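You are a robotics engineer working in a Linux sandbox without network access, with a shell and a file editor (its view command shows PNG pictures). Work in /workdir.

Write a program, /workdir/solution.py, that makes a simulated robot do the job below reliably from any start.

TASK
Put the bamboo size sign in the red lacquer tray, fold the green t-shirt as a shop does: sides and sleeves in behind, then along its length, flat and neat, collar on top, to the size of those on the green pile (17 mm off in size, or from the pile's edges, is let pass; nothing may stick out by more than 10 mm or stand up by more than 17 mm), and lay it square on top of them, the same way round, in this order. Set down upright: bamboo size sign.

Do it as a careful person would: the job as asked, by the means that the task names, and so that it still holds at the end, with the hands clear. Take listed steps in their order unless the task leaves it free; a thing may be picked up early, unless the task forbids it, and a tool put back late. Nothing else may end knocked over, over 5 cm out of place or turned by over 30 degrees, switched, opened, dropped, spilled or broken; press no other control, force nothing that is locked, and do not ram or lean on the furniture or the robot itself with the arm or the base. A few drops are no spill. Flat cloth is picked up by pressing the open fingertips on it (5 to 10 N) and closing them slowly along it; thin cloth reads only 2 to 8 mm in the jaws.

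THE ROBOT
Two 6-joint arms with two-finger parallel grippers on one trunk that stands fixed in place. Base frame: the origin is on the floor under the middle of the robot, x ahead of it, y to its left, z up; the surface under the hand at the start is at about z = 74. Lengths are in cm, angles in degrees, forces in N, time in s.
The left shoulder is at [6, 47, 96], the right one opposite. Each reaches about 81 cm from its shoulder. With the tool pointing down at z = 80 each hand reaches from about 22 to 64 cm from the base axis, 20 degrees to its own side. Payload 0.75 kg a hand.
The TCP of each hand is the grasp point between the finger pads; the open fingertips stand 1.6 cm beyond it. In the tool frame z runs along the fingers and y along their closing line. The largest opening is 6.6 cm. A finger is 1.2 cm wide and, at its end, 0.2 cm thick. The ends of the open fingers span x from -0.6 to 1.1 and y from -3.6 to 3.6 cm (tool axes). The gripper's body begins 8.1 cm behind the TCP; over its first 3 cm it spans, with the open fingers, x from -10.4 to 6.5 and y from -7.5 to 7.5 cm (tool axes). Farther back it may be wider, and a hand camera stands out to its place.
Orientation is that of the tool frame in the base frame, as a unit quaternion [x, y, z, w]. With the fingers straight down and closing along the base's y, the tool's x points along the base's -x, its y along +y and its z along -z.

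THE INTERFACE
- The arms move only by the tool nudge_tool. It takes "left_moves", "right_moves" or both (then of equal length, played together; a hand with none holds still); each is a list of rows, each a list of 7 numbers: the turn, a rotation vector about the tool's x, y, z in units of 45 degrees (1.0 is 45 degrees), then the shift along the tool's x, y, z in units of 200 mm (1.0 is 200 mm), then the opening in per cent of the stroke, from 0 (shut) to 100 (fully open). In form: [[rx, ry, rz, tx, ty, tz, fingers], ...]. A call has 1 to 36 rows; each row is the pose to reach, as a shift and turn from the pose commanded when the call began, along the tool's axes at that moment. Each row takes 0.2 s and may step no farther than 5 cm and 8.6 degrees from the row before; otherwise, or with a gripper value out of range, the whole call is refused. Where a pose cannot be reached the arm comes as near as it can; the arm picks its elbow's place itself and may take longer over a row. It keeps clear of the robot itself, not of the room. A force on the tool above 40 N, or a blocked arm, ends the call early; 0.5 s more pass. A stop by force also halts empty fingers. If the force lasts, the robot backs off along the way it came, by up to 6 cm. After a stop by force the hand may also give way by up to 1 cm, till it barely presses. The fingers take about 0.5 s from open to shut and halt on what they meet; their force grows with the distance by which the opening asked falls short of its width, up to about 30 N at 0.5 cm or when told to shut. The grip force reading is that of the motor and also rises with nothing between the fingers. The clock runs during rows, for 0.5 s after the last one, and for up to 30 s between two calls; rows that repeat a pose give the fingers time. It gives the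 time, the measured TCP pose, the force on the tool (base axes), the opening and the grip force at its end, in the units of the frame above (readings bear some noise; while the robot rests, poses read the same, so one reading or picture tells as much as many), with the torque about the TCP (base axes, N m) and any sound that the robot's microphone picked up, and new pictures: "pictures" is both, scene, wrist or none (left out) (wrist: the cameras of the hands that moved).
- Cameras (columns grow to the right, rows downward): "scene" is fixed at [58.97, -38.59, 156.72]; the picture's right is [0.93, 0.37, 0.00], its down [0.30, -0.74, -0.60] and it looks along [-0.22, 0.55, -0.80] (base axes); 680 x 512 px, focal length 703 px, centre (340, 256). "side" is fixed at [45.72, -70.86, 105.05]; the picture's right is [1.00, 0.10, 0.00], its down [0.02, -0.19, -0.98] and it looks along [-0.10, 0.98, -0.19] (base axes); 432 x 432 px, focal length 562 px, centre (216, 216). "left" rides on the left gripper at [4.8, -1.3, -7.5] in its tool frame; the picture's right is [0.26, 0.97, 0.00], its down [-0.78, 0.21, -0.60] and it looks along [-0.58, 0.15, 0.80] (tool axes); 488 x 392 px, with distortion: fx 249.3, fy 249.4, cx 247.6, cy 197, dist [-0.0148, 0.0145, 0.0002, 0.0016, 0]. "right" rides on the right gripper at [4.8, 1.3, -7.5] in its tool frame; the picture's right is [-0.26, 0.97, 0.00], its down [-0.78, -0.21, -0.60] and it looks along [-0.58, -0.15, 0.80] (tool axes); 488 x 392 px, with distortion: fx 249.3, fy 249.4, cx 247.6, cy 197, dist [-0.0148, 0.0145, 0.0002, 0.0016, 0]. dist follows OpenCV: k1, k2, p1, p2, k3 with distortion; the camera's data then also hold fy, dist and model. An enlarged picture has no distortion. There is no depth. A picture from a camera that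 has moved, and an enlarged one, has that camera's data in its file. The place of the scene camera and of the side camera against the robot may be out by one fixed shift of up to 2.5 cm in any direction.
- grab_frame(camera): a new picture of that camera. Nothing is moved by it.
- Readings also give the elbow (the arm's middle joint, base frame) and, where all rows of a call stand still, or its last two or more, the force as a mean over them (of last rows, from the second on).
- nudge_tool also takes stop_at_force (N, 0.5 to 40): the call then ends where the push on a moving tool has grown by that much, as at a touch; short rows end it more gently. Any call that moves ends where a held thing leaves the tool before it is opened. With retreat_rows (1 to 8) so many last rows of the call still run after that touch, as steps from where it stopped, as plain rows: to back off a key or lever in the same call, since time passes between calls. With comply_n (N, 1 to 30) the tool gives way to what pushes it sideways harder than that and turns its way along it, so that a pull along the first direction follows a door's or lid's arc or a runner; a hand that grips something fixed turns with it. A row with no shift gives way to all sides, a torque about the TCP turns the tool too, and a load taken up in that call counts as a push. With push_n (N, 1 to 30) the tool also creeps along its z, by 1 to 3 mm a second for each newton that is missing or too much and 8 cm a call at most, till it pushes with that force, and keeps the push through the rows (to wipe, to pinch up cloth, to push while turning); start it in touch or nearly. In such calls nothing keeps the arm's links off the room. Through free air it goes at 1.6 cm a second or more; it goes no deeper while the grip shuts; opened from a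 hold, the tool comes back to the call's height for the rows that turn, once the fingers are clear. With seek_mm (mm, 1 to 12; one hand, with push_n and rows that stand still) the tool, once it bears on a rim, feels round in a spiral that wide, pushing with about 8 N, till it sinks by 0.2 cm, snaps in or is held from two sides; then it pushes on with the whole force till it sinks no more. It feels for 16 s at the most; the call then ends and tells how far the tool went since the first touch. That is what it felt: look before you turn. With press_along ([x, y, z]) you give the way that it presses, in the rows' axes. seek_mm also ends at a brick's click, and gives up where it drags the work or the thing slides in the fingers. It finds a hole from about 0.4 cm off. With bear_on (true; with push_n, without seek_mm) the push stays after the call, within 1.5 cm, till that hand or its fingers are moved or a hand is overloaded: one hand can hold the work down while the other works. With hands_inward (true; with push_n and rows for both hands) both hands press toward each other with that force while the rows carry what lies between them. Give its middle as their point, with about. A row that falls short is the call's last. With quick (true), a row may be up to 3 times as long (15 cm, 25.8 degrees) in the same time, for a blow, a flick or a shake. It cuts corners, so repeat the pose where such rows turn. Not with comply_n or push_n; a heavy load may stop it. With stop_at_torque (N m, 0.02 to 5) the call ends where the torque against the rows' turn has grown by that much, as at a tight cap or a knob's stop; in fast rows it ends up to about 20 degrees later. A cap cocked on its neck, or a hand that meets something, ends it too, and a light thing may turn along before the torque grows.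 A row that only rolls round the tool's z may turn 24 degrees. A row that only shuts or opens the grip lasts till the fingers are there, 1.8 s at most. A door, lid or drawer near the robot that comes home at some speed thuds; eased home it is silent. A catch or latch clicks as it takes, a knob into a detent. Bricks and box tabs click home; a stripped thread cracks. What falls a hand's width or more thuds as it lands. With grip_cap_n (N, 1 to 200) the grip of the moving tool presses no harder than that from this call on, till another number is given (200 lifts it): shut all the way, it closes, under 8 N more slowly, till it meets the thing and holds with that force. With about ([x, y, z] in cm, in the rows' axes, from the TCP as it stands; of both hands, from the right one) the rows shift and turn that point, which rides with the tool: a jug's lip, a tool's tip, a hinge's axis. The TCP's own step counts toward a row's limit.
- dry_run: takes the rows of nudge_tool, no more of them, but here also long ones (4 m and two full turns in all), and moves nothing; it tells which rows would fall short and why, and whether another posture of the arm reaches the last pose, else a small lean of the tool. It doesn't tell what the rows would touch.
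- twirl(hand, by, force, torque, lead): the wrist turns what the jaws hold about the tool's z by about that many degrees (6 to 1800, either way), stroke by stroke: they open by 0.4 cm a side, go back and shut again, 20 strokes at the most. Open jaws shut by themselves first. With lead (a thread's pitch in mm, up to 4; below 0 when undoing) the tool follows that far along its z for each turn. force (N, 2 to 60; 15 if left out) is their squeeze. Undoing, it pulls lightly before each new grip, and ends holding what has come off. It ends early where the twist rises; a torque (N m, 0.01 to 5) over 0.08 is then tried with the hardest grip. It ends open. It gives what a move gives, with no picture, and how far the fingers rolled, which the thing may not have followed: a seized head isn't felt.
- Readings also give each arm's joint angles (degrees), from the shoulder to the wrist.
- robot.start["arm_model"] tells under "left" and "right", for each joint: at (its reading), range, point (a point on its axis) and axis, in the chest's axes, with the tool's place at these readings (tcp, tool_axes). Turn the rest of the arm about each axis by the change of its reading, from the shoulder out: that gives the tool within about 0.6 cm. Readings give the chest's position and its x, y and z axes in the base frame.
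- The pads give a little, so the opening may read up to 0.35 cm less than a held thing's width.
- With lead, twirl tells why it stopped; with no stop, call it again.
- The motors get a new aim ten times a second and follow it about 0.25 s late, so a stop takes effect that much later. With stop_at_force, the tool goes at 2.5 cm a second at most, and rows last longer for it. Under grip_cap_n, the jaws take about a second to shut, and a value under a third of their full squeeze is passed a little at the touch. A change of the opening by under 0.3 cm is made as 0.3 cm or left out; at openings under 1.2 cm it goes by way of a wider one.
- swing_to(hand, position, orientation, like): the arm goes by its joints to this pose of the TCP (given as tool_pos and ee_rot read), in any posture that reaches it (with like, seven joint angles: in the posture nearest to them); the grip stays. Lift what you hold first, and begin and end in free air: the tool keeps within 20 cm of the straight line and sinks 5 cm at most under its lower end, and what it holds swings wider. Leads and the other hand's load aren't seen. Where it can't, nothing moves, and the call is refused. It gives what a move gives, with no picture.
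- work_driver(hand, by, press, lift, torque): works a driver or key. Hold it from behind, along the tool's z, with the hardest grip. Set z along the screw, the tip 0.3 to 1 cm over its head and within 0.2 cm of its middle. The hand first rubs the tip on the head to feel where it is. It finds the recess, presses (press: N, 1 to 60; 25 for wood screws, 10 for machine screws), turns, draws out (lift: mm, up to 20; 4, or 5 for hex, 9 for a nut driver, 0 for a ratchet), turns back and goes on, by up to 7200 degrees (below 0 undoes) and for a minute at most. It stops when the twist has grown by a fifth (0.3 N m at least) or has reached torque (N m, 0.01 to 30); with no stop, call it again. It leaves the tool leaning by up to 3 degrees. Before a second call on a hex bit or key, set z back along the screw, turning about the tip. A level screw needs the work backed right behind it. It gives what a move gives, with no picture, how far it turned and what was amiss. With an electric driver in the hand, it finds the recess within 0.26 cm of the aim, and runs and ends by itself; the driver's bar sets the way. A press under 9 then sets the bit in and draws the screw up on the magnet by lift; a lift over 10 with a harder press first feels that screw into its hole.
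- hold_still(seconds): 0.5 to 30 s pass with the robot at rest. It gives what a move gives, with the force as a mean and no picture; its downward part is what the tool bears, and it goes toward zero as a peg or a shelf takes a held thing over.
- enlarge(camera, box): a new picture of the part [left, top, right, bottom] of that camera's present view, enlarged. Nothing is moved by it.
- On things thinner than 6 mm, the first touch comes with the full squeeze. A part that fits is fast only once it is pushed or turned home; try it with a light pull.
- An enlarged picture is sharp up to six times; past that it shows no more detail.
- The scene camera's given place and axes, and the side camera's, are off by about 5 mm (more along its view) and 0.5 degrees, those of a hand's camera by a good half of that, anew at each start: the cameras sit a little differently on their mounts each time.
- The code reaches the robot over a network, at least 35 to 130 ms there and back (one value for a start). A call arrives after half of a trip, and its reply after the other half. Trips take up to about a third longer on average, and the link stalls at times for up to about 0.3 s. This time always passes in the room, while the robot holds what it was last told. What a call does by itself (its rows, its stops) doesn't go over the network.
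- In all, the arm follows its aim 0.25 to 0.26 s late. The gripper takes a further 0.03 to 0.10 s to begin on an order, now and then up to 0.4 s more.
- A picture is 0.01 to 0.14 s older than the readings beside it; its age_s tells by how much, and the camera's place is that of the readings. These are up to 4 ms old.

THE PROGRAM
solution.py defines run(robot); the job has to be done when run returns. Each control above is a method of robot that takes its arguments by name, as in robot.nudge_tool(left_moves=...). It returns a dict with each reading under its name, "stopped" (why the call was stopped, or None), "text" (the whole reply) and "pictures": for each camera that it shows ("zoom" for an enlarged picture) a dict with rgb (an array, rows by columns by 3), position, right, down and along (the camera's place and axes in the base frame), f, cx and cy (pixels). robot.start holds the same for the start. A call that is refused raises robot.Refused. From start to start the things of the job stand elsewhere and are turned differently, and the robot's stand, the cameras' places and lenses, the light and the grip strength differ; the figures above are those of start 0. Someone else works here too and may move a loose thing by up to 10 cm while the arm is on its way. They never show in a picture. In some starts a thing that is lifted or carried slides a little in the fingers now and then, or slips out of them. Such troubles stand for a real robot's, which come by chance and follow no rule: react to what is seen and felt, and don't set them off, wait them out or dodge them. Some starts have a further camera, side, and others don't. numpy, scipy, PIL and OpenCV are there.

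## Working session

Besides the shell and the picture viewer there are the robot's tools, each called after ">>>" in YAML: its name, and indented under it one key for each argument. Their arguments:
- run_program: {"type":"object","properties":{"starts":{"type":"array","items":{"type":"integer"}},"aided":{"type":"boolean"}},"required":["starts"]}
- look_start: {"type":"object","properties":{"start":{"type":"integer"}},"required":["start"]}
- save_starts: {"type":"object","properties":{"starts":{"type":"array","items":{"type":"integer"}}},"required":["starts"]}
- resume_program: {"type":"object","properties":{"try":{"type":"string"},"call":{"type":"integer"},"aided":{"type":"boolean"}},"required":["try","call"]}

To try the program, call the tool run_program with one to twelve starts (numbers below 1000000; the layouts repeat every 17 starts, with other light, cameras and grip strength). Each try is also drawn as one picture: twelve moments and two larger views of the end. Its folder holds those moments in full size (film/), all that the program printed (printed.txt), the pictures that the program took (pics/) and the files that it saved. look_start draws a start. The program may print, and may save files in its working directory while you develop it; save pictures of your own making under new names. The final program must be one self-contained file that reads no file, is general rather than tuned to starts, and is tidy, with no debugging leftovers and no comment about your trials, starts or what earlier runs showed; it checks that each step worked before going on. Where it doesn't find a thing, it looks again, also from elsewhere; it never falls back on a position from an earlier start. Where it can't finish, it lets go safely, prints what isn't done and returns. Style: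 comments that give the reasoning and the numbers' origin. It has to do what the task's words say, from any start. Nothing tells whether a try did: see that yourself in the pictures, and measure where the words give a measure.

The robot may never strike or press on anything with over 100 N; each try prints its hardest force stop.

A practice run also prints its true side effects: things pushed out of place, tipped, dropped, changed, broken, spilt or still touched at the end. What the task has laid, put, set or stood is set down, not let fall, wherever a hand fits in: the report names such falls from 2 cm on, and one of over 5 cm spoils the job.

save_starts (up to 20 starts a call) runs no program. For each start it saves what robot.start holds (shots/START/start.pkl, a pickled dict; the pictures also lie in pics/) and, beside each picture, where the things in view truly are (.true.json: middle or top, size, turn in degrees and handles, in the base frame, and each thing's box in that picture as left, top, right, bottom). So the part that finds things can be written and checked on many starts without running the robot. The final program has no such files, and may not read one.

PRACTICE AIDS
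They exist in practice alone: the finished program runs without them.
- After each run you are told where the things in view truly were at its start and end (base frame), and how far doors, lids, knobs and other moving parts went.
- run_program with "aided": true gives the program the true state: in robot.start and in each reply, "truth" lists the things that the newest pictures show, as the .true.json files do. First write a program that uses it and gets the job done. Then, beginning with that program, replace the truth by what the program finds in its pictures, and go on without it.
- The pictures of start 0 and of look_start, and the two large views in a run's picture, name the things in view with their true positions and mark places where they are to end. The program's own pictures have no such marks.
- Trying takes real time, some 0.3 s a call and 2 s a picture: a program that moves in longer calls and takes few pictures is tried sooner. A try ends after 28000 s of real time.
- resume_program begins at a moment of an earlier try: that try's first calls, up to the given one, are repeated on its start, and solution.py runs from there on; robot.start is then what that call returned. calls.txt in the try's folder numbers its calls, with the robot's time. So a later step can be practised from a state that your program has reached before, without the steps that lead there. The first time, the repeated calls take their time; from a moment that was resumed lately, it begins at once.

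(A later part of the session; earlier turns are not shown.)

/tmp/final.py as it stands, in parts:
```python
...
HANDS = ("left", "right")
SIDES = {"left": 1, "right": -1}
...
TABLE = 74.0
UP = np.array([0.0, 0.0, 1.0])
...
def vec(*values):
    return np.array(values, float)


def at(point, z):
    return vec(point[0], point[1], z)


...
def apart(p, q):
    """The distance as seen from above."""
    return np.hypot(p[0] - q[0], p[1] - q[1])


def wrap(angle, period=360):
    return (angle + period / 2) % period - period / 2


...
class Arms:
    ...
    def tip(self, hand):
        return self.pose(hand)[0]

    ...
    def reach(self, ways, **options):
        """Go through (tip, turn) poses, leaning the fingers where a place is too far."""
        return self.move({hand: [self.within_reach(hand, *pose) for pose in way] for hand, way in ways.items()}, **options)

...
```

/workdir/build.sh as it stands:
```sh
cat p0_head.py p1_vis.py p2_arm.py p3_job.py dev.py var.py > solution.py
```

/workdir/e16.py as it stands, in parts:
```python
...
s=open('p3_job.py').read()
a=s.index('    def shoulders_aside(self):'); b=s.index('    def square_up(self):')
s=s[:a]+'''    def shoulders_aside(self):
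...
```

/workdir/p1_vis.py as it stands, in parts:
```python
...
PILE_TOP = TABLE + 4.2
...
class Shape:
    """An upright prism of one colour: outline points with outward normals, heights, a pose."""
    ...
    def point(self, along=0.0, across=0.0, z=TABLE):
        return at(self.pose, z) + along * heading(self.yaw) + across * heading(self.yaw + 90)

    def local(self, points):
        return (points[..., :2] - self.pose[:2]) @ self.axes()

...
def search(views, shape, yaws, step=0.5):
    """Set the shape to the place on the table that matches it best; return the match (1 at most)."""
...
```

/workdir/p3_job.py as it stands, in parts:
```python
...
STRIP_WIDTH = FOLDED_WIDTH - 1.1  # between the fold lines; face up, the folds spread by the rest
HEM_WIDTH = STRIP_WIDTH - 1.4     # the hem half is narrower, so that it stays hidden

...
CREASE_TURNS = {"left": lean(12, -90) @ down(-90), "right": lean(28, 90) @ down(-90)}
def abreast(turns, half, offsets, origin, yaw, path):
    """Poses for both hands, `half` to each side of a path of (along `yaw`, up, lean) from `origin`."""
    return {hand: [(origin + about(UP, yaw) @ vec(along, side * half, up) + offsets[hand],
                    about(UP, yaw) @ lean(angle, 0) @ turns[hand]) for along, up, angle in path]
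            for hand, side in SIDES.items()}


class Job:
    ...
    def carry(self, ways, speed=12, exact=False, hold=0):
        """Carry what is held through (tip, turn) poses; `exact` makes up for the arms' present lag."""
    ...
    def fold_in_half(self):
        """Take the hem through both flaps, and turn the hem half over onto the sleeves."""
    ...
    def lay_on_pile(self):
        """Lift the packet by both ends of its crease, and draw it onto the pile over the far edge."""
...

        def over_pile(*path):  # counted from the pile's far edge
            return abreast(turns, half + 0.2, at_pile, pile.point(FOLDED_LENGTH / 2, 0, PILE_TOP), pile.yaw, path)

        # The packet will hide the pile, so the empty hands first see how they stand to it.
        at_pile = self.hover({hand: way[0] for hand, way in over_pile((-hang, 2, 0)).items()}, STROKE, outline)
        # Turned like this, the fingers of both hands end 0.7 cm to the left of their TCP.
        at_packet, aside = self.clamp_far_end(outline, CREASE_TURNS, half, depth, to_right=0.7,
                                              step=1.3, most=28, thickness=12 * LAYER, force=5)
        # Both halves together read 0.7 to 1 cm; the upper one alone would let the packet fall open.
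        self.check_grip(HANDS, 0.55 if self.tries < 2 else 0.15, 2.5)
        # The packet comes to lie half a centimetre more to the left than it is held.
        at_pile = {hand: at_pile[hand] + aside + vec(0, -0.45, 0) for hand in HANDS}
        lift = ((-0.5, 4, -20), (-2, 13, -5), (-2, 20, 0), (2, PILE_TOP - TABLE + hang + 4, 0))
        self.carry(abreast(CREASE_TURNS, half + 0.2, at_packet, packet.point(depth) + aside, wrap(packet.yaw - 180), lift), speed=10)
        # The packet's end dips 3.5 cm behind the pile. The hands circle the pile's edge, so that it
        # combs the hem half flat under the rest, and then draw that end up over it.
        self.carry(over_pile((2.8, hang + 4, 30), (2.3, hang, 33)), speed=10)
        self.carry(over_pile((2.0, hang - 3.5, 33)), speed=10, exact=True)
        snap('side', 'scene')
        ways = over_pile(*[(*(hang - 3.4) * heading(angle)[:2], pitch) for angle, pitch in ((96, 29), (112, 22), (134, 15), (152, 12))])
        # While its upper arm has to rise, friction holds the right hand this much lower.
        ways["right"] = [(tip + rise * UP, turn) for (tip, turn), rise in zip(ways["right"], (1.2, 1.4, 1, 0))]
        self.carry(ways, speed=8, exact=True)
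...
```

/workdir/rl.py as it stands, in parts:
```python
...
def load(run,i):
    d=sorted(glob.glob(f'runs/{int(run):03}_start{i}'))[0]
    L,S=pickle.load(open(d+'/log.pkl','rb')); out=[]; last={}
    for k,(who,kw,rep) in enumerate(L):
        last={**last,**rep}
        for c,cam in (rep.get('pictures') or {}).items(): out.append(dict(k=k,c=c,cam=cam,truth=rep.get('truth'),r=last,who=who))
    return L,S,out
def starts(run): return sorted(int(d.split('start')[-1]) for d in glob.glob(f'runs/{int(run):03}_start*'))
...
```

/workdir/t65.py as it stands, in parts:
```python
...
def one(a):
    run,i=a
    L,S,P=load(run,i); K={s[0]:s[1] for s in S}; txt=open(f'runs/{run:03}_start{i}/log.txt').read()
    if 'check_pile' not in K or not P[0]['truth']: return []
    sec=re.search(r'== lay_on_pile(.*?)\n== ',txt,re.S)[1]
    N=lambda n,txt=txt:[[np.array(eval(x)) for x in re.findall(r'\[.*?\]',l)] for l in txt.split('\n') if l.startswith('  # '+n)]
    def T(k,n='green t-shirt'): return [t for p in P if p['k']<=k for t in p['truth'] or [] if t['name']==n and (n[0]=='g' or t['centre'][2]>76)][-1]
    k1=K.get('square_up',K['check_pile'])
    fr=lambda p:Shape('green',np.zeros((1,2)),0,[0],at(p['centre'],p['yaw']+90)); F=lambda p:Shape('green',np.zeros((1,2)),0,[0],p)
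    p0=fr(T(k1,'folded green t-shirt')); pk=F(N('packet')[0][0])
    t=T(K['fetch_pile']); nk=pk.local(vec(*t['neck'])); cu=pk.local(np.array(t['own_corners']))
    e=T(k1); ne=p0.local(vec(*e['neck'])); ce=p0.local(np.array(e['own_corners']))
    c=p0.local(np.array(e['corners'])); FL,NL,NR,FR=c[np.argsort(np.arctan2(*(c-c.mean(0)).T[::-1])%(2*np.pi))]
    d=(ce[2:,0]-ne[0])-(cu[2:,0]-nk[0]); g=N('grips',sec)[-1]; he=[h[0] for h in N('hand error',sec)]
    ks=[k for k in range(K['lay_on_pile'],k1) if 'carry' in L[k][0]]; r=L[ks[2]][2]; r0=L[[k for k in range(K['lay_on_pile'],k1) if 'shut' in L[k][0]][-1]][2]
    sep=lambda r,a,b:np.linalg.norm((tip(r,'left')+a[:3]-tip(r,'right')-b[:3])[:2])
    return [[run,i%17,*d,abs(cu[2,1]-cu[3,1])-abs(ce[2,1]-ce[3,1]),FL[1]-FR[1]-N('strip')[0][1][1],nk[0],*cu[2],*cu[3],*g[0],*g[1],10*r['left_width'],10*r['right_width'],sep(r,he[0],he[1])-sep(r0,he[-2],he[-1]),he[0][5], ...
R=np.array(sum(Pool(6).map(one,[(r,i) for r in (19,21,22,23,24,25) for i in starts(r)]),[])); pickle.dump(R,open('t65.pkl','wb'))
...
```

View /workdir/v/a.jpg

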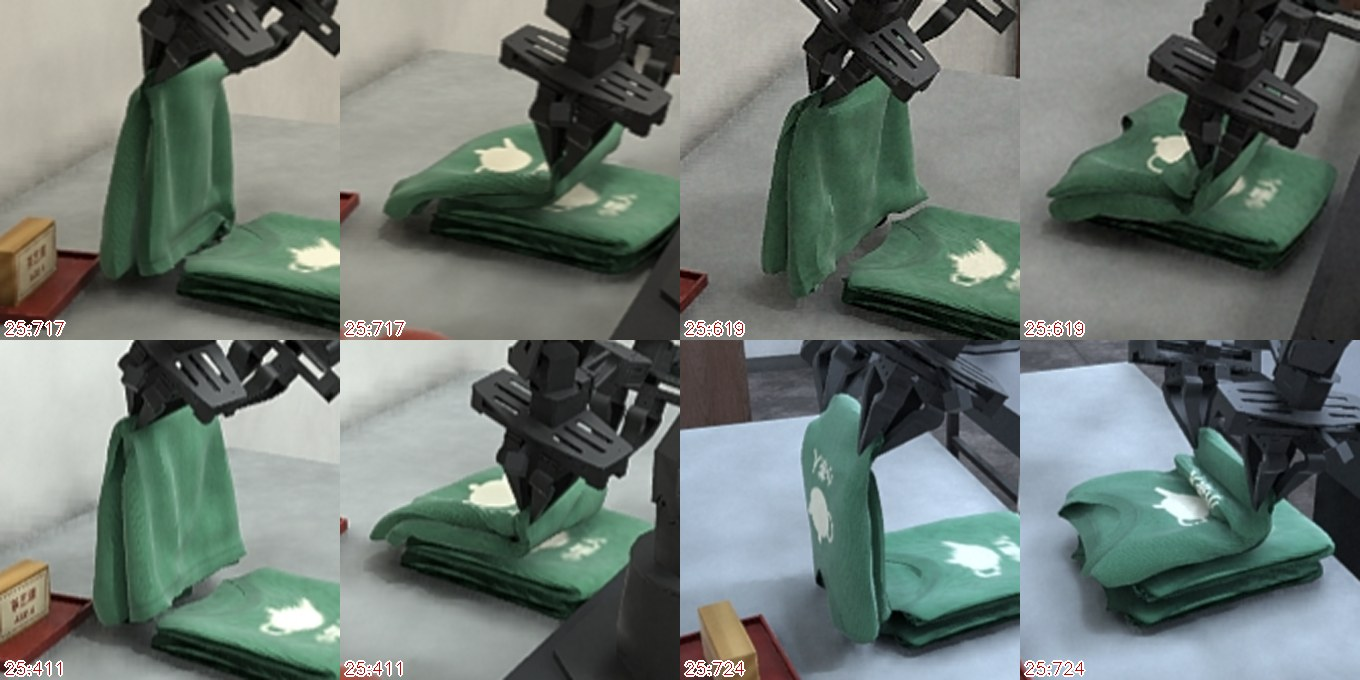

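```bash
cd /workdir && cat > t66.py <<'E'
from rl import *
import re,pickle,itertools
from multiprocessing import Pool
np.set_printoptions(suppress=True,linewidth=250,precision=1,threshold=9999)
def one(a):
    run,i=a
    L,S,P=load(run,i); K={s[0]:s[1] for s in S}; txt=open(f'runs/{run:03}_start{i}/log.txt').read()
    if 'check_pile' not in K or not P[0]['truth']: return []
    sec=re.search(r'== lay_on_pile(.*?)\n== ',txt,re.S)[1]
    N=lambda n,txt=txt:[[np.array(eval(x)) for x in re.findall(r'\[.*?\]',l)] for l in txt.split('\n') if l.startswith('  # '+n)]
    def T(k,n='green t-shirt'): return [t for p in P if p['k']<=k for t in p['truth'] or [] if t['name']==n and (n[0]=='g' or t['centre'][2]>76)][-1]
    k1=K.get('square_up',K['check_pile'])
    fr=lambda p:Shape('green',np.zeros((1,2)),0,[0],at(p['centre'],p['yaw']+90)); F=lambda p:Shape('green',np.zeros((1,2)),0,[0],p)
    p0=fr(T(k1,'folded green t-shirt')); pkn=N('packet')[0]; pk=F(pkn[0])
    t=T(K['fetch_pile']); nk=pk.local(vec(*t['neck'])); cu=pk.local(np.array(t['own_corners']))
    e=T(k1); ce=p0.local(np.array(e['own_corners']))
    c=p0.local(np.array(e['corners'])); FL,NL,NR,FR=c[np.argsort(np.arctan2(*(c-c.mean(0)).T[::-1])%(2*np.pi))]
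    g=N('grips',sec)[-1]; he=[h[0] for h in N('hand error',sec)]
    ks=[k for k in range(K['lay_on_pile'],k1) if 'carry' in L[k][0]]; ra,rb,r=(L[ks[j]][2] for j in range(3)); kk=[k for k in range(K['lay_on_pile'],k1) if 'shut' in L[k][0]]; r0=L[kk[-1]][2]; rp=L[kk[-2]-1][2]
    d=lambda r,a,b:tip(r,'left')+a[:3]-tip(r,'right')-b[:3]; sep=lambda *a:np.linalg.norm(d(*a)[:2]); s0=sep(r0,he[-2],he[-1])
    st=N('strip')[0][1]
    return [[run,i%17,abs(cu[2,1]-cu[3,1])-abs(ce[2,1]-ce[3,1]),FL[1]-FR[1],NL[1]-NR[1],ce[0,1]-ce[1,1],*st,*(pkn[1]+pkn[2]),g[0][0],g[1][0],s0,sep(rp,he[-2],he[-1])-s0,sep(ra,he[-2],he[-1])-s0,sep(r,he[0],he[1])-s0,sep(r,he[0],he[1]),
      -d(ra,he[-2],he[-1])[2]+g[1][0]-g[0][0],-d(rb,he[0],he[1])[2]+g[1][0]-g[0][0],10*r['left_width'],10*r['right_width'],10*(r0['left_width']-r['left_width']),10*(r0['right_width']-r['right_width']),r['left_gripper_force'],r['right_gripper_force'],t['top_z']-74,abs(cu[0,1]-cu[1,1]),T(ks[2]+2)['neck'][2]-74]]
R=np.array(sum(Pool(2).map(one,[(r,i) for r in (19,21,22,23,24,25) for i in starts(r)]),[])); pickle.dump(R,open('t66.pkl','wb'))
names='run lay dsep fw nw hem wh ws pk0 pk1 gla gra s0 conv strA str sep tiltA tiltB wl wr dwl dwr Fl Fr top hem0 nz'.split()
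print(' '+' '.join(n.rjust(4) for n in names)); o=np.argsort(R[:,3]); print(R[o[:6]]); print(R[o[-12:]]); print('',R.mean(0)); print('',R.std(0))
def reg(Y,x):
    X=np.c_[R[:,[names.index(k) for k in x]],np.ones(len(R))]; c=np.linalg.lstsq(X,Y,rcond=None)[0]; return (Y-X@c).std().round(2).item(),x,c.round(2).tolist()
for y in (2,3,4,5):
    Y=R[:,y]; print(names[y],Y.std().round(2),len(Y))
    for n in (1,2,3): print(*sorted(reg(Y,x) for x in itertools.combinations(names[6:],n))[:3 if n>1 else 5])
print({int(l):R[R[:,1]==l,3].round(1).tolist() for l in range(17)})
E
python3 t66.py
```

```text
  run  lay dsep   fw   nw  hem   wh   ws  pk0  pk1  gla  gra   s0 conv strA  str  sep tiltA tiltB   wl   wr  dwl  dwr   Fl   Fr  top hem0   nz
[[23.   0.   0.8 15.3 16.   8.8 17.  16.8 17.7 16.8  4.   4.1 12.8  1.3  0.4  0.6 13.4  1.6 -0.3  6.6  7.5  0.7  0.9 13.5 25.8  4.9  3.1  0.8]
 [22.   9.  -0.2 15.9 16.3  5.9 16.5 16.2 16.9 16.2  4.3  3.9 13.6  0.8  0.2  0.4 14.1 -0.3 -0.9  7.5  7.5  1.   1.  12.3 13.1  4.4  1.6  1. ]
 [24.   8.   1.4 16.1 16.1  6.7 16.1 16.7 16.8 17.2  4.6  4.3 12.8  1.3  0.8  1.3 14.1 -0.7 -1.3  4.9  7.   0.2  0.8 32.8 12.1  4.3  3.5  0.3]
 [19.  10.   1.9 16.3 16.4  7.6 17.  17.8 17.7 17.6  4.5  4.4 11.6  1.3  0.8  0.7 12.3 -0.3 -1.4  7.3  7.   0.5  0.6 12.4 23.4  4.2  3.3  2.6]
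 [19.   4.   0.8 16.3 18.   6.9 16.4 19.2 18.1 19.6  4.   4.5 11.8  1.1  0.5  0.  11.9  1.2  0.3  7.8  7.4  1.2  0.7 28.4 13.5  3.3  4.1  2.4]
 [19.  14.   1.3 16.5 17.   5.8 17.1 18.1 18.1 17.9  4.2  4.2 11.9  1.4  0.5  0.4 12.2  0.4 -0.8  7.5  7.   0.8  0.8 30.1 22.6  3.8  3.3  1.6]]
[[23.   5.   2.9 19.2 17.2  8.1 16.6 17.5 18.8 17.2  4.3  4.5 12.3  1.6  1.7  1.3 13.6  2.7  0.2  6.6  7.7  0.5  2.1  6.1 17.1  5.   5.5  2. ]
 [25.   7.   1.1 19.5 17.5  6.7 17.5 17.  17.5 18.7  3.6  4.4 13.8  0.7  1.2  1.5 15.3  1.   0.8  7.6  7.   0.7  0.6 20.9 10.3  4.3  2.8  1.5]
 [23.  16.   2.8 19.6 16.8  7.3 17.3 17.8 18.  17.3  4.3  4.5 12.4  1.5  1.7  1.5 13.9  0.7  0.3  6.6  7.3  0.9  0.8 20.3 23.7  4.9  3.7  1.8]
 [24.  16.  -0.4 19.6 16.5  8.6 16.7 17.3 17.5 17.8  4.1  4.8 12.6  1.3  0.6  1.1 13.7  1.1  0.9  8.   7.2  0.4  0.8  4.7 19.9  4.3  4.5  1.1]
 [22.   6.   4.6 19.6 18.3 12.7 17.  18.9 19.  18.5  4.1  4.4 12.8  1.5  1.3  1.2 13.9  2.1 -0.3  7.4  7.4  1.2  1.2 10.5 12.2  3.9  4.2  0.9]
 [23.   7.   1.7 19.9 17.5 10.6 17.1 18.8 19.1 18.6  3.7  3.7 13.7  0.7  0.3  0.4 14.1  0.5 -0.2  6.7  6.9  1.3  0.  10.8 11.6  4.5  5.3  0.8]
 [23.   3.   1.9 20.1 17.5 10.6 16.9 17.4 18.2 17.6  3.8  4.8 12.6  1.5  1.4  1.5 14.1  2.6  1.5  6.   8.   1.2  0.8 20.9 14.9  4.4  6.6  0.9]
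 [25.   3.   4.4 20.4 16.7 12.3 16.5 17.3 17.7 17.6  3.9  5.1 12.6  1.2  0.9  1.4 14.   4.1  2.2  6.2  6.2  0.7  0.7 12.2 13.2  4.8  7.1  0.3]
 [25.   3.   5.7 20.6 16.9  7.6 15.5 17.6 17.6 17.1  3.7  4.9 12.6  1.6  2.1  2.4 14.9  3.7  2.8  6.9  6.4  0.6  0.6 12.9 10.5  3.6  1.   0.3]
 [25.   7.   4.3 20.6 17.1 16.2 17.3 18.7 18.6 19.2  3.7  3.8 13.5  1.1  1.1  1.5 15.   2.6 -0.2  7.1  7.1  0.7  1.4 10.8 10.2  5.2  6.4  1.4]
 [23.   3.   4.2 21.2 15.9 14.3 17.9 17.9 19.7 19.   3.7  4.7 13.   1.8  1.5  2.2 15.2  3.7  1.5  6.2  6.2  0.8  1.   6.7  7.   4.3  9.2  0.2]
 [23.   6.   3.  21.3 18.7 10.7 17.3 18.9 18.8 19.1  4.3  4.7 12.4  1.8  1.6  1.9 14.3  0.7  0.2  7.7  7.7  0.9  0.9  8.2 13.8  3.7  5.   0.7]]
 [22.3  7.6  1.9 18.3 16.9  8.1 16.5 17.7 17.8 17.7  4.1  4.3 12.7  1.3  1.1  1.1 13.8  0.9 -0.3  7.   7.2  0.8  1.  17.1 17.7  4.1  3.7  1.2]
 [2.  4.8 1.2 1.2 0.6 2.5 0.6 0.6 0.6 0.7 0.3 0.3 0.7 0.3 0.5 0.5 0.9 1.1 1.1 0.7 0.5 0.4 0.5 7.4 6.3 0.4 1.7 0.6]
dsep 1.21 69
(1.01, ('tiltA',), [0.6, 1.33]) (1.08, ('pk0',), [0.88, -13.89]) (1.1, ('tiltB',), [0.48, 2.03]) (1.14, ('hem0',), [0.23, 1.03]) (1.15, ('gra',), [1.23, -3.4])
(0.94, ('strA', 'tiltA'), [0.75, 0.58, 0.54]) (0.96, ('pk0', 'tiltA'), [0.51, 0.47, -7.62]) (0.98, ('str', 'tiltA'), [0.42, 0.55, 0.91])
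(0.92, ('pk0', 'strA', 'tiltA'), [0.37, 0.63, 0.49, -5.86]) (0.92, ('wh', 'strA', 'tiltA'), [0.36, 0.74, 0.56, -5.35]) (0.93, ('strA', 'tiltA', 'wr'), [0.74, 0.58, -0.29, 2.61])
fw 1.24 69
(1.05, ('pk0',), [1.04, -0.27]) (1.08, ('tiltB',), [0.56, 18.42]) (1.1, ('tiltA',), [0.5, 17.79]) (1.12, ('str',), [1.02, 17.15]) (1.14, ('gla',), [-1.7, 25.32])
(0.96, ('pk0', 'sep'), [1.08, 0.48, -7.59]) (0.96, ('pk0', 'str'), [0.93, 0.84, 0.73]) (0.97, ('pk0', 'tiltB'), [0.8, 0.38, 4.17])
(0.84, ('pk0', 'gra', 'sep'), [0.94, 1.57, 0.63, -13.95]) (0.85, ('ws', 'gra', 'sep'), [0.89, 1.94, 0.75, -16.2]) (0.86, ('pk0', 'sep', 'tiltB'), [0.82, 0.51, 0.41, -3.27])
nw 0.64 69
(0.52, ('pk1',), [0.53, 7.5]) (0.53, ('ws',), [0.55, 7.3]) (0.58, ('pk0',), [0.42, 9.39]) (0.6, ('wh',), [0.39, 10.47]) (0.6, ('wl',), [0.31, 14.75])
(0.5, ('pk1', 'strA'), [0.5, 0.32, 7.65]) (0.5, ('pk1', 'wl'), [0.49, 0.21, 6.77]) (0.5, ('pk1', 'wr'), [0.52, 0.27, 5.74])
(0.48, ('pk1', 'strA', 'wl'), [0.46, 0.34, 0.22, 6.88]) (0.48, ('pk1', 'strA', 'wr'), [0.49, 0.34, 0.29, 5.79]) (0.49, ('pk0', 'pk1', 'nz'), [0.27, 0.39, 0.23, 4.99])
hem 2.5 69
(1.79, ('hem0',), [1.01, 4.38]) (1.96, ('pk0',), [2.44, -35.45]) (2.27, ('tiltA',), [0.92, 7.21]) (2.27, ('wh',), [1.85, -22.47]) (2.31, ('top',), [2.25, -1.2])
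(1.64, ('pk0', 'hem0'), [1.33, 0.74, -18.36]) (1.74, ('Fr', 'hem0'), [-0.06, 0.97, 5.62]) (1.74, ('hem0', 'nz'), [0.95, -0.69, 5.39])
(1.59, ('pk0', 'Fr', 'hem0'), [1.34, -0.07, 0.7, -17.33]) (1.6, ('pk0', 'wl', 'hem0'), [1.47, -0.59, 0.7, -16.64]) (1.61, ('pk0', 'hem0', 'nz'), [1.26, 0.71, -0.55, -16.29])
{0: [18.1, 18.2, 19.1, 15.3, 18.9], 1: [18.4, 18.0], 2: [17.1, 17.4, 19.1, 17.5], 3: [17.7, 21.2, 20.1, 20.4, 20.6, 18.4], 4: [16.3, 18.9, 18.1, 16.9, 17.9], 5: [18.7, 18.2, 19.2], 6: [19.6, 21.3, 17.6], 7: [18.8, 19.9, 17.7, 18.6, 16.5, 20.6, 19.5, 18.8], 8: [17.1, 17.9, 17.7, 17.7, 16.1, 17.5, 19.1, 17.3], 9: [15.9], 10: [16.3, 17.7, 18.1, 18.6, 16.9], 11: [18.4], 12: [19.0, 18.8, 17.0, 18.1], 13: [18.9, 16.8], 14: [16.5, 17.7, 18.8, 17.5], 15: [16.8, 19.1, 18.9], 16: [19.0, 17.8, 18.6, 19.6, 19.6]}
```

```bash
cd /workdir && python3 - <<'E'
s=open('t66.py').read()
s=s.replace("T(ks[2]+2)['neck'][2]-74]]","T(ks[2]+2)['neck'][2]-74,-d(ra,np.zeros(3),np.zeros(3))[2],-d(rb,np.zeros(3),np.zeros(3))[2],-d(r,np.zeros(3),np.zeros(3))[2],he[-1][2]-he[-2][2],he[1][2]-he[0][2],g[1][0]-g[0][0],-d(r0,np.zeros(3),np.zeros(3))[2],-d(L[kk[-2]-4][2],np.zeros(3),np.zeros(3))[2],NL[0]-NR[0],p0.local(vec(*e['neck']))[1]-(NL[1]+NR[1])/2]]")
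s=s.replace("hem0 nz'","hem0 nz zA zB zC eA eB dg z0 zh skew swing'").replace("for y in (2,3,4,5)","for y in (2,3,len(names)-2,len(names)-1)").replace("names[6:]","names[6:-2]")
s=s.replace("print(R[o[:6]]); print(R[o[-12:]]); ","")
s+="""
for x in (('zA','eA','dg'),('zA','dg','pk0','strA'),('zA','zB','dg','pk0','strA'),('zA','z0','dg','pk0','strA')): print(reg(R[:,2],x),reg(R[:,3],x))
print(names[-10:])
for l in range(17): print(l,(R[:,1]==l).sum(),R[R[:,1]==l][:,-10:].mean(0),R[R[:,1]==l,2].mean().round(1))
print(reg(R[:,names.index('zA')],('zh',)),reg(R[:,names.index('zB')],('zh',)),reg(R[:,names.index('zB')],('zA',)))
"""
open('t67.py','w').write(s)
E
python3 t67.py
```

```text
  run  lay dsep   fw   nw  hem   wh   ws  pk0  pk1  gla  gra   s0 conv strA  str  sep tiltA tiltB   wl   wr  dwl  dwr   Fl   Fr  top hem0   nz   zA   zB   zC   eA   eB   dg   z0   zh skew swing
 [22.3  7.6  1.9 18.3 16.9  8.1 16.5 17.7 17.8 17.7  4.1  4.3 12.7  1.3  1.1  1.1 13.8  0.9 -0.3  7.   7.2  0.8  1.  17.1 17.7  4.1  3.7  1.2  0.6 -0.2 -0.4  0.1 -0.2  0.2 -0.2  0.1  0.7 -0.6]
 [2.  4.8 1.2 1.2 0.6 2.5 0.6 0.6 0.6 0.7 0.3 0.3 0.7 0.3 0.5 0.5 0.9 1.1 1.1 0.7 0.5 0.4 0.5 7.4 6.3 0.4 1.7 0.6 0.8 0.5 0.5 0.3 0.4 0.4 0.7 0.4 0.9 1.6]
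dsep 1.21 69
(1.01, ('tiltA',), [0.6, 1.33]) (1.04, ('zA',), [0.84, 1.35]) (1.08, ('pk0',), [0.88, -13.89]) (1.1, ('tiltB',), [0.48, 2.03]) (1.1, ('z0',), [-0.78, 1.7])
(0.94, ('strA', 'tiltA'), [0.75, 0.58, 0.54]) (0.95, ('strA', 'zA'), [0.89, 0.87, 0.39]) (0.96, ('pk0', 'tiltA'), [0.51, 0.47, -7.62])
(0.91, ('pk0', 'strA', 'zA'), [0.45, 0.73, 0.73, -7.38]) (0.91, ('ws', 'strA', 'zA'), [0.41, 0.8, 0.87, -6.83]) (0.92, ('pk0', 'strA', 'tiltA'), [0.37, 0.63, 0.49, -5.86])
fw 1.24 69
(1.04, ('z0',), [-1.03, 18.02]) (1.05, ('pk0',), [1.04, -0.27]) (1.06, ('dg',), [1.44, 18.02]) (1.08, ('tiltB',), [0.56, 18.42]) (1.1, ('tiltA',), [0.5, 17.79])
(0.94, ('pk0', 'dg'), [0.81, 1.09, 3.6]) (0.96, ('pk0', 'sep'), [1.08, 0.48, -7.59]) (0.96, ('pk0', 'str'), [0.93, 0.84, 0.73])
(0.83, ('pk0', 'sep', 'dg'), [0.84, 0.51, 1.15, -3.97]) (0.84, ('pk0', 'gra', 'sep'), [0.94, 1.57, 0.63, -13.95]) (0.85, ('ws', 'gra', 'sep'), [0.89, 1.94, 0.75, -16.2])
skew 0.92 69
(0.83, ('Fr',), [0.06, -0.38]) (0.87, ('nz',), [0.48, 0.14]) (0.88, ('tiltA',), [-0.22, 0.92]) (0.88, ('zA',), [-0.36, 0.95]) (0.89, ('dwl',), [-0.59, 1.17])
(0.8, ('dwl', 'Fr'), [-0.61, 0.06, 0.07]) (0.8, ('s0', 'Fr'), [0.34, 0.07, -4.93]) (0.81, ('sep', 'Fr'), [0.22, 0.07, -3.63])
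(0.75, ('s0', 'dwl', 'Fr'), [0.4, -0.71, 0.08, -5.17]) (0.77, ('conv', 'dwl', 'Fr'), [-0.69, -0.76, 0.07, 0.96]) (0.77, ('sep', 'dwl', 'Fr'), [0.24, -0.65, 0.07, -3.44])
swing 1.56 69
(1.45, ('Fr',), [-0.09, 0.99]) (1.48, ('eB',), [1.28, -0.29]) (1.49, ('ws',), [0.67, -12.43]) (1.51, ('dwl',), [1.01, -1.37]) (1.51, ('eA',), [1.43, -0.79])
(1.38, ('ws', 'Fr'), [0.69, -0.09, -11.22]) (1.39, ('Fr', 'eA'), [-0.09, 1.48, 0.82]) (1.39, ('dwl', 'Fr'), [1.04, -0.09, 0.22])
(1.3, ('ws', 'Fr', 'hem0'), [0.9, -0.1, -0.27, -13.62]) (1.32, ('Fr', 'hem0', 'eA'), [-0.1, -0.27, 2.01, 1.95]) (1.33, ('Fr', 'hem0', 'eB'), [-0.09, -0.27, 1.44, 2.26])
{0: [18.1, 18.2, 19.1, 15.3, 18.9], 1: [18.4, 18.0], 2: [17.1, 17.4, 19.1, 17.5], 3: [17.7, 21.2, 20.1, 20.4, 20.6, 18.4], 4: [16.3, 18.9, 18.1, 16.9, 17.9], 5: [18.7, 18.2, 19.2], 6: [19.6, 21.3, 17.6], 7: [18.8, 19.9, 17.7, 18.6, 16.5, 20.6, 19.5, 18.8], 8: [17.1, 17.9, 17.7, 17.7, 16.1, 17.5, 19.1, 17.3], 9: [15.9], 10: [16.3, 17.7, 18.1, 18.6, 16.9], 11: [18.4], 12: [19.0, 18.8, 17.0, 18.1], 13: [18.9, 16.8], 14: [16.5, 17.7, 18.8, 17.5], 15: [16.8, 19.1, 18.9], 16: [19.0, 17.8, 18.6, 19.6, 19.6]}
(1.0, ('zA', 'eA', 'dg'), [0.69, 0.68, 0.39, 1.29]) (1.05, ('zA', 'eA', 'dg'), [0.15, 0.38, 1.24, 17.91])
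(0.91, ('zA', 'dg', 'pk0', 'strA'), [0.67, 0.26, 0.43, 0.69, -6.94]) (0.9, ('zA', 'dg', 'pk0', 'strA'), [0.07, 1.0, 0.68, 0.63, 5.17])
(0.9, ('zA', 'zB', 'dg', 'pk0', 'strA'), [0.64, 0.3, 0.08, 0.41, 0.68, -6.58]) (0.9, ('zA', 'zB', 'dg', 'pk0', 'strA'), [0.07, -0.08, 1.05, 0.69, 0.64, 5.08])
(0.91, ('zA', 'z0', 'dg', 'pk0', 'strA'), [0.69, 0.08, 0.33, 0.44, 0.7, -7.25]) (0.89, ('zA', 'z0', 'dg', 'pk0', 'strA'), [0.01, -0.3, 0.73, 0.62, 0.62, 6.34])
['zA', 'zB', 'zC', 'eA', 'eB', 'dg', 'z0', 'zh', 'skew', 'swing']
0 5 [ 0.5 -0.  -0.4  0.1 -0.4  0.1 -0.1  0.2  1.1 -1.2] 2.0
1 2 [ 0.7 -0.2 -0.3 -0.1 -0.6  0.3 -0.5  0.3 -0.6  0.8] 1.7
2 4 [ 0.1 -0.4 -0.4  0.  -0.2 -0.3  0.3  0.1  0.4 -1. ] 2.3
3 6 [ 2.   0.6 -0.5  0.3  0.3  1.  -1.6  0.9  0.4 -0.8] 3.4
4 5 [ 1.  -0.1 -0.2  0.6 -0.   0.3 -0.1  0.2  0.6  0.2] 2.1
5 3 [ 0.8 -0.1 -0.7  0.4  0.1  0.2 -0.5  0.3  0.5  0.2] 2.3
6 3 [ 1.3 -0.2 -0.1 -0.  -0.3  0.3 -0.5 -0.2 -0.9  2.1] 3.5
7 8 [ 0.5 -0.2 -0.3  0.2 -0.   0.1 -0.8  0.1  0.9 -0.4] 1.7
8 8 [ 0.6 -0.6 -0.1 -0.2 -0.7 -0.1  0.2 -0.2  1.1 -2.5] 1.3
9 1 [ 0.3 -0.4 -0.8 -0.2 -0.1 -0.5  0.4 -0.2  0.1  0.6] -0.2
10 5 [-0.1 -0.4 -1.2 -0.1 -0.7 -0.2  0.8 -0.3  1.1 -1. ] 1.2
11 1 [ 0.2 -0.  -0.5 -0.  -0.3  1.  -0.4  0.6 -0.6  1.5] 2.4
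12 4 [ 0.3 -1.2  0.2  0.1 -0.4 -0.3  0.5 -0.1  0.5 -0.3] 1.9
13 2 [ 1.1 -0.2 -0.6  0.  -0.5  0.2  0.4 -0.   1.6 -2.4] 1.1
14 4 [ 0.5 -0.6 -0.2  0.1 -0.4  0.   0.1 -0.1  0.9 -0. ] 0.7
15 3 [ 0.2 -0.4 -0.1  0.3  0.  -0.  -0.2  0.   1.2 -0.5] 2.0
16 5 [ 0.3  0.2 -0.9  0.3  0.1  0.7 -0.9  0.1  1.2 -0.4] 1.6
(0.69, ('zh',), [0.74, 0.55]) (0.45, ('zh',), [0.62, -0.3]) (0.47, ('zA',), [0.27, -0.4])
```

```bash
cd /workdir && cat > t68.py <<'E'
import re,glob,numpy as np
np.set_printoptions(suppress=True,linewidth=250,precision=2,threshold=9999)
R=[]
for run in range(20,26):
  for d in sorted(glob.glob(f'runs/{run:03}_start*')):
    txt=open(d+'/log.txt').read(); i=int(d.split('start')[-1])
    if '== check_pile' not in txt: continue
    def rows(st):
        sec=re.search(rf'== {st}(.*?)\n== ',txt,re.S)[1]
        return [(m[1],np.array(eval(m[2])),np.array(eval(m[3]))) for m in re.finditer(r'\] (\S+) t=.*?\| l (\[.*?\]).*?\| r (\[.*?\])',sec)]
    dz=lambda r:r[2][2]-r[1][2]
    def pick(st,w,n=0): return [r for r in rows(st) if w in r[0]][n]
    R.append([i%17,dz(pick('turn_shirt','press')),dz(pick('fold_first_side','shut')),dz(pick('fold_second_side','shut')),dz(pick('fold_in_half','shut')),dz(pick('lay_on_pile','press')),dz(pick('lay_on_pile','shut')),dz(pick('lay_on_pile','attempt.lay_on_pile.shift')),
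      dz(pick('lay_on_pile','carry',0)),pick('lay_on_pile','carry',0)[1][2],dz(pick('fold_in_half','carry',0))])
R=np.array(R); print('lay slide pinch side hem press shut pat zA lA hemlift')
for l in range(17): print(R[R[:,0]==l].mean(0),(R[:,0]==l).sum())
print(R.mean(0)); print(R.std(0)); print(np.corrcoef(R[:,1:].T))
E
python3 t68.py
```

```text
lay slide pinch side hem press shut pat zA lA hemlift
[ 0.   -0.13  0.15  0.25  0.18  0.25 -0.07 -0.65  0.7  99.6   0.08] 4
[ 1.   -0.25  0.    0.15 -0.35 -0.35 -0.45 -1.1   0.35 99.75  0.35] 2
[  2.    -0.6    0.1    0.1    0.22   0.05   0.3   -1.37   0.05 100.22   0.25] 4
[ 3.   -0.12 -0.2   0.03 -1.43 -0.48 -1.57 -0.33  2.   98.5   0.22] 6
[ 4.   -0.78  0.02  0.12 -0.16  0.12 -0.1  -0.78  0.94 99.14  0.04] 5
[ 5.   -0.7  -0.1  -0.05 -0.4  -0.2  -0.5  -1.75  0.95 99.    0.35] 2
[ 6.   -0.45  0.2   0.32 -0.23  0.1  -0.5  -0.3   1.35 98.92 -0.18] 4
[ 7.   -0.34 -0.19 -0.04 -0.8  -0.31 -0.77 -1.1   0.49 99.38  0.06] 9
[ 8.    0.01  0.2   0.13  0.56  0.34  0.23 -0.57  0.7  99.33  0.12] 8
[ 9.   -0.2   0.15  0.1   0.65  0.3   0.35 -1.1   0.2  99.7   0.  ] 2
[10.   -0.28  0.2   0.16  1.08  0.56  0.8   0.26 -0.04 99.98 -0.18] 5
[ 11.    -0.2   -0.3   -0.2   -0.4   -0.2   -0.5   -0.7    0.15 100.     0.25] 2
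[ 12.    -0.2    0.12   0.18   0.9    0.6    0.52  -0.6    0.3  100.    -0.05] 4
[13.    0.3   0.3   0.5   0.85  0.8   0.35 -0.25  1.15 99.3   0.2 ] 2
[14.   -0.3   0.1   0.1   0.3   0.33  0.2  -0.7   0.53 99.6  -0.17] 3
[15.   -0.85 -0.2   0.1  -0.2   0.15 -0.2  -0.95  0.35 99.55  0.15] 2
[16.   -0.72  0.    0.14 -0.8  -0.54 -0.8  -1.3   0.26 99.46  0.32] 5
[ 7.61 -0.33  0.03  0.11 -0.08  0.05 -0.22 -0.74  0.66 99.44  0.09]
[4.57 0.28 0.17 0.15 0.73 0.39 0.65 0.85 0.76 0.65 0.35]
[[ 1.    0.29  0.17  0.29  0.36  0.13  0.27  0.18 -0.07 -0.11]
 [ 0.29  1.    0.7   0.81  0.75  0.73  0.21 -0.13  0.2  -0.17]
 [ 0.17  0.7   1.    0.41  0.46  0.33  0.22  0.07  0.02 -0.05]
 [ 0.29  0.81  0.41  1.    0.91  0.95  0.2  -0.4   0.45 -0.22]
 [ 0.36  0.75  0.46  0.91  1.    0.86  0.28 -0.12  0.23 -0.26]
 [ 0.13  0.73  0.33  0.95  0.86  1.    0.14 -0.52  0.54 -0.19]
 [ 0.27  0.21  0.22  0.2   0.28  0.14  1.    0.13 -0.05 -0.13]
 [ 0.18 -0.13  0.07 -0.4  -0.12 -0.52  0.13  1.   -0.87  0.09]
 [-0.07  0.2   0.02  0.45  0.23  0.54 -0.05 -0.87  1.   -0.17]
 [-0.11 -0.17 -0.05 -0.22 -0.26 -0.19 -0.13  0.09 -0.17  1.  ]]
```

```bash
cd /workdir && for r in 019_start408 020_start511 021_start612 022_start714 023_start717 024_start717; do echo $r; grep -h -E "^CREASE_TURNS|arms, pile, packet, half|^STRIP_WIDTH|^HEM_WIDTH|abreast\((CREASE|turns, half [+-])" runs/$r/solution.py | cut -c1-150; done; grep -l "TEXT" runs/02[0-5]_*/log.txt | wc -l; grep -h "TEXT" runs/02[3-5]_*/log.txt | sed 's/[0-9.-]\+/N/g' | cut -c1-200 | sort | uniq -c | sort -rn | head
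```

```text
019_start408
STRIP_WIDTH = FOLDED_WIDTH - 0.5  # between the fold lines; the folds bulge by the rest
HEM_WIDTH = STRIP_WIDTH - 1.9     # the hem half is narrower, so that it stays hidden
CREASE_TURNS = {"left": lean(17, -90) @ down(-90), "right": lean(23, 90) @ down(-90)}
        arms, pile, packet, half, depth = self.arms, self.pile[0], self.shirt, 6.5, 4.2
            return abreast(CREASE_TURNS, half + 0.2, at_pile, pile.point(FOLDED_LENGTH / 2, 0, PILE_TOP), pile.yaw, path)
        self.carry(abreast(CREASE_TURNS, half + 0.2, at_packet, packet.point(depth), wrap(packet.yaw - 180), lift), speed=10)
020_start511
STRIP_WIDTH = FOLDED_WIDTH - 0.5  # between the fold lines; the folds bulge by the rest
HEM_WIDTH = STRIP_WIDTH - 1.9     # the hem half is narrower, so that it stays hidden
CREASE_TURNS = {"left": lean(12, -90) @ down(-90), "right": lean(28, 90) @ down(-90)}
        arms, pile, packet, half, depth = self.arms, self.pile[0], self.shirt, 7.2, 4.2
            return abreast(CREASE_TURNS, half + 0.2, at_pile, pile.point(FOLDED_LENGTH / 2, 0, PILE_TOP), pile.yaw, path)
        self.carry(abreast(CREASE_TURNS, half + 0.2, at_packet, packet.point(depth), wrap(packet.yaw - 180), lift), speed=10)
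021_start612
STRIP_WIDTH = FOLDED_WIDTH - 1.1  # between the fold lines; face up, the folds spread by the rest
HEM_WIDTH = STRIP_WIDTH - 1.3     # the hem half is narrower, so that it stays hidden
CREASE_TURNS = {"left": lean(12, -90) @ down(-90), "right": lean(28, 90) @ down(-90)}
        arms, pile, packet, half, depth = self.arms, self.pile[0], self.shirt, 7.2, 4.2
            return abreast(turns, half + 0.2, at_pile, pile.point(FOLDED_LENGTH / 2, 0, PILE_TOP), pile.yaw, path)
        self.carry(abreast(CREASE_TURNS, half + 0.2, at_packet, packet.point(depth), wrap(packet.yaw - 180), lift), speed=10)
022_start714
STRIP_WIDTH = FOLDED_WIDTH - 1.1  # between the fold lines; face up, the folds spread by the rest
HEM_WIDTH = STRIP_WIDTH - 1.3     # the hem half is narrower, so that it stays hidden
CREASE_TURNS = {"left": lean(12, -90) @ down(-90), "right": lean(28, 90) @ down(-90)}
        arms, pile, packet, half, depth = self.arms, self.pile[0], self.shirt, 7.2, 4.2
            return abreast(turns, half + 0.2, at_pile, pile.point(FOLDED_LENGTH / 2, 0, PILE_TOP), pile.yaw, path)
        self.carry(abreast(CREASE_TURNS, half + 0.2, at_packet, packet.point(depth), wrap(packet.yaw - 180), lift), speed=10)
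023_start717
STRIP_WIDTH = FOLDED_WIDTH - 1.1  # between the fold lines; face up, the folds spread by the rest
HEM_WIDTH = STRIP_WIDTH - 1.3     # the hem half is narrower, so that it stays hidden
CREASE_TURNS = {"left": lean(12, -90) @ down(-90), "right": lean(28, 90) @ down(-90)}
        arms, pile, packet, half, depth = self.arms, self.pile[0], self.shirt, 7.2, 4.2
            return abreast(turns, half + 0.2, at_pile, pile.point(FOLDED_LENGTH / 2, 0, PILE_TOP), pile.yaw, path)
        self.carry(abreast(CREASE_TURNS, half + 0.2, at_packet, packet.point(depth), wrap(packet.yaw - 180), lift), speed=10)
024_start717
STRIP_WIDTH = FOLDED_WIDTH - 1.4  # between the fold lines; face up, the folds spread by the rest
HEM_WIDTH = STRIP_WIDTH - 1.6     # the hem half is narrower, so that it stays hidden
CREASE_TURNS = {"left": lean(12, -90) @ down(-90), "right": lean(28, 90) @ down(-90)}
        arms, pile, packet, half, depth = self.arms, self.pile[0], self.shirt, 7.2, 4.2
            return abreast(turns, half + 0.2, at_pile, pile.point(FOLDED_LENGTH / 2, 0, PILE_TOP), pile.yaw, path)
        self.carry(abreast(CREASE_TURNS, half + 0.2, at_packet, packet.point(depth), wrap(packet.yaw - 180), lift), speed=10)
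13
      3    TEXT ["left hand out of reach, approached as far as the arm can: row N (row N: the arm would meet the robot's body; short by N cm and N degrees)"]
      2    TEXT ['stopped in row N (left hand): the force on the tool passed its limit at N N (the readings are from after the stop); the commanded pose is now the measured one']
      1    TEXT ['stopped in row N (right hand): the held thing left the tool; the commanded pose is now the measured one']
      1    TEXT ['stopped in row N (right hand): the force on the tool passed its limit at N N (the readings are from after the stop); the commanded pose is now the measured one']
      1    TEXT ['left hand out of reach, approached as far as the arm can: row N (row N: the arm is stretched; short by N cm and N degrees)']
```

```bash
cd /workdir && cp p3_job.py old/p3_job_025.py && cat > e18.py <<'E'
s=open('p3_job.py').read()
def rep(a,b):
    global s
    assert s.count(a)==1,(a,s.count(a)); s=s.replace(a,b)
rep("FOLDED_WIDTH - 1.1  #","FOLDED_WIDTH - 1.2  #")
rep("STRIP_WIDTH - 1.4     #","STRIP_WIDTH - 1.5     #")
rep("return abreast(turns, half + 0.2, at_pile,","return abreast(turns, half, at_pile,")
rep("""        # The packet comes to lie half a centimetre more to the left than it is held.
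        at_pile = {hand: at_pile[hand] + aside + vec(0, -0.45, 0) for hand in HANDS}
        lift = ((-0.5, 4, -20), (-2, 13, -5), (-2, 20, 0), (2, PILE_TOP - TABLE + hang + 4, 0))
        self.carry(abreast(CREASE_TURNS, half + 0.2, at_packet, packet.point(depth) + aside, wrap(packet.yaw - 180), lift), speed=10)
""","""        # If the packet hangs aslant or stretched, its sleeves slide out. So the hands part only by
        # what they have closed in on shutting; and as both grips are truly at one height now, they
        # keep the difference of their readings.
        tips = [arms.tip(hand) - at_packet[hand] for hand in HANDS]
        half = np.clip(apart(*tips) / 2 + 0.7, half - 0.4, half + 0.2)
        for hand, side in SIDES.items():
            grip = aside + side * np.clip((tips[0] - tips[1])[2] / 2, -0.7, 0.7) * UP
            at_packet[hand] = at_packet[hand] + grip
            # The packet comes to lie half a centimetre more to the left than it is held.
            at_pile[hand] = at_pile[hand] + grip + vec(0, -0.45, 0)
        self.carry(over_packet((-0.5, 4, -20), (-2, 13, -5)), speed=10)
        self.carry(over_packet((-2, 19, 0), (1.5, PILE_TOP - TABLE + hang + 3.3, 0)), speed=10, exact=True)
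""")
rep("""        def over_pile(*path):""","""        def over_packet(*path):  # counted from the grips
            return abreast(CREASE_TURNS, half, at_packet, packet.point(depth), wrap(packet.yaw - 180), path)

        def over_pile(*path):""")
open('p3_job.py','w').write(s)
E
python3 e18.py && sh build.sh && time python3 mock.py q 0 3 8 10 16; grep -h -A1 "lay_on_pile.carry.reach" runs/025_start*/log.txt | grep -c . ; python3 - <<'E'
import re,glob,pickle,numpy as np
from rl import *
# lag at the top of the lift, from the rows sent
for i in starts(25):
    t=open(f'runs/025_start{i}/log.txt').read(); sec=re.search(r'== lay_on_pile(.*?)\n== ',t,re.S)[1]
    ln=np.clip(np.mean(eval(re.search(r'length (\[.*?\])',sec)[1])),21.9,23.9); m=re.search(r'carry.reach.*?l (\[.*?\]).*?r (\[.*?\])',sec)
    pk=eval(re.search(r'packet (\[.*?\])',sec)[1])
    print(i,np.round([78.2+ln-4.2+4-eval(m[k])[2] for k in (1,2)],1), np.round(pk[0]-4.2+2-(eval(m[1])[0]+eval(m[2])[0])/2,1), re.findall(r'lag (.*)',re.search(r'== fold_in_half(.*?)\n== ',t,re.S)[1])[0])
E
```

```text
0 sim time 186 {'move_sign l wall': 1.3, 'turn_strip l platform': 1.7, 'fold_in_half l table': 0.9, 'fold_in_half r table': 1.5, 'lay_on_pile hands': 1.7, 'lay_on_pile l pile': 1.0}
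3 sim time 186 {'turn_strip l platform': 1.8, 'fold_in_half l table': 0.9, 'fold_in_half r table': 1.5, 'lay_on_pile hands': 1.7, 'lay_on_pile l jump': 1.5, 'lay_on_pile l pile': 1.4}
8 sim time 187 {'turn_shirt l platform': 1.1, 'turn_shirt r platform': 1.3, 'turn_strip l platform': 1.7, 'fold_in_half l table': 0.9, 'fold_in_half r table': 1.5, 'fetch_pile l platform': 1.7, 'lay_on_pile hands': 1.7, 'lay_on_pile l jump': 1.4, 'lay_on_pile l pile': 1.6}
10 sim time 186 {'fold_in_half l table': 0.9, 'fold_in_half l pile': 0.5, 'fold_in_half r table': 1.5, 'lay_on_pile hands': 1.7, 'lay_on_pile l pile': 0.6}
16 sim time 186 {'fold_in_half l table': 0.9, 'fold_in_half l pile': -0.2, 'fold_in_half r table': 1.5, 'lay_on_pile hands': 1.8, 'lay_on_pile l pile': 0.6}
143
211 [1.1 1.1] 0.2 [0.55, 1.13, 2.56] [0.65, -0.15, 3.15]
411 [3.  0.4] 0.5 [0.4, 0.71, 2.82] [0.68, -0.31, 2.36]
517 [1.2 0.8] 0.9 [0.33, 0.8, 3.23] [0.27, -0.56, 3.15]
619 [2.8 0.8] 0.9 [0.09, 1.33, 3.46] [0.56, -1.02, 2.8]
717 [2.5 0.3] 0.7 [0.09, 0.16, 3.44] [0.73, -0.09, 2.17]
722 [1.3 0.9] 1.1 [0.43, 0.36, 2.86] [0.67, 0.69, 3.16]
724 [1.  0.8] 0.8 [0.27, 0.9, 2.95] [0.61, -0.6, 3.27]
819 [2.8 0.5] 0.4 [0.58, 0.97, 1.59] [0.35, -0.23, 2.05]
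823 [1.3 1. ] 0.7 [0.29, 0.97, 3.12] [0.83, -0.81, 3.25]
922 [2.7 0.8] 0.6 [1.0, 0.81, 3.07] [0.58, -0.48, 2.76]
925 [1.4 0.8] 0.8 [0.21, 0.95, 2.87] [0.73, -0.67, 3.08]
926 [2.3 0.7] 1.0 [0.41, 0.51, 3.06] [0.76, 0.38, 2.7]
real	0m15.184s
user	0m15.192s
sys	0m0.320s
```

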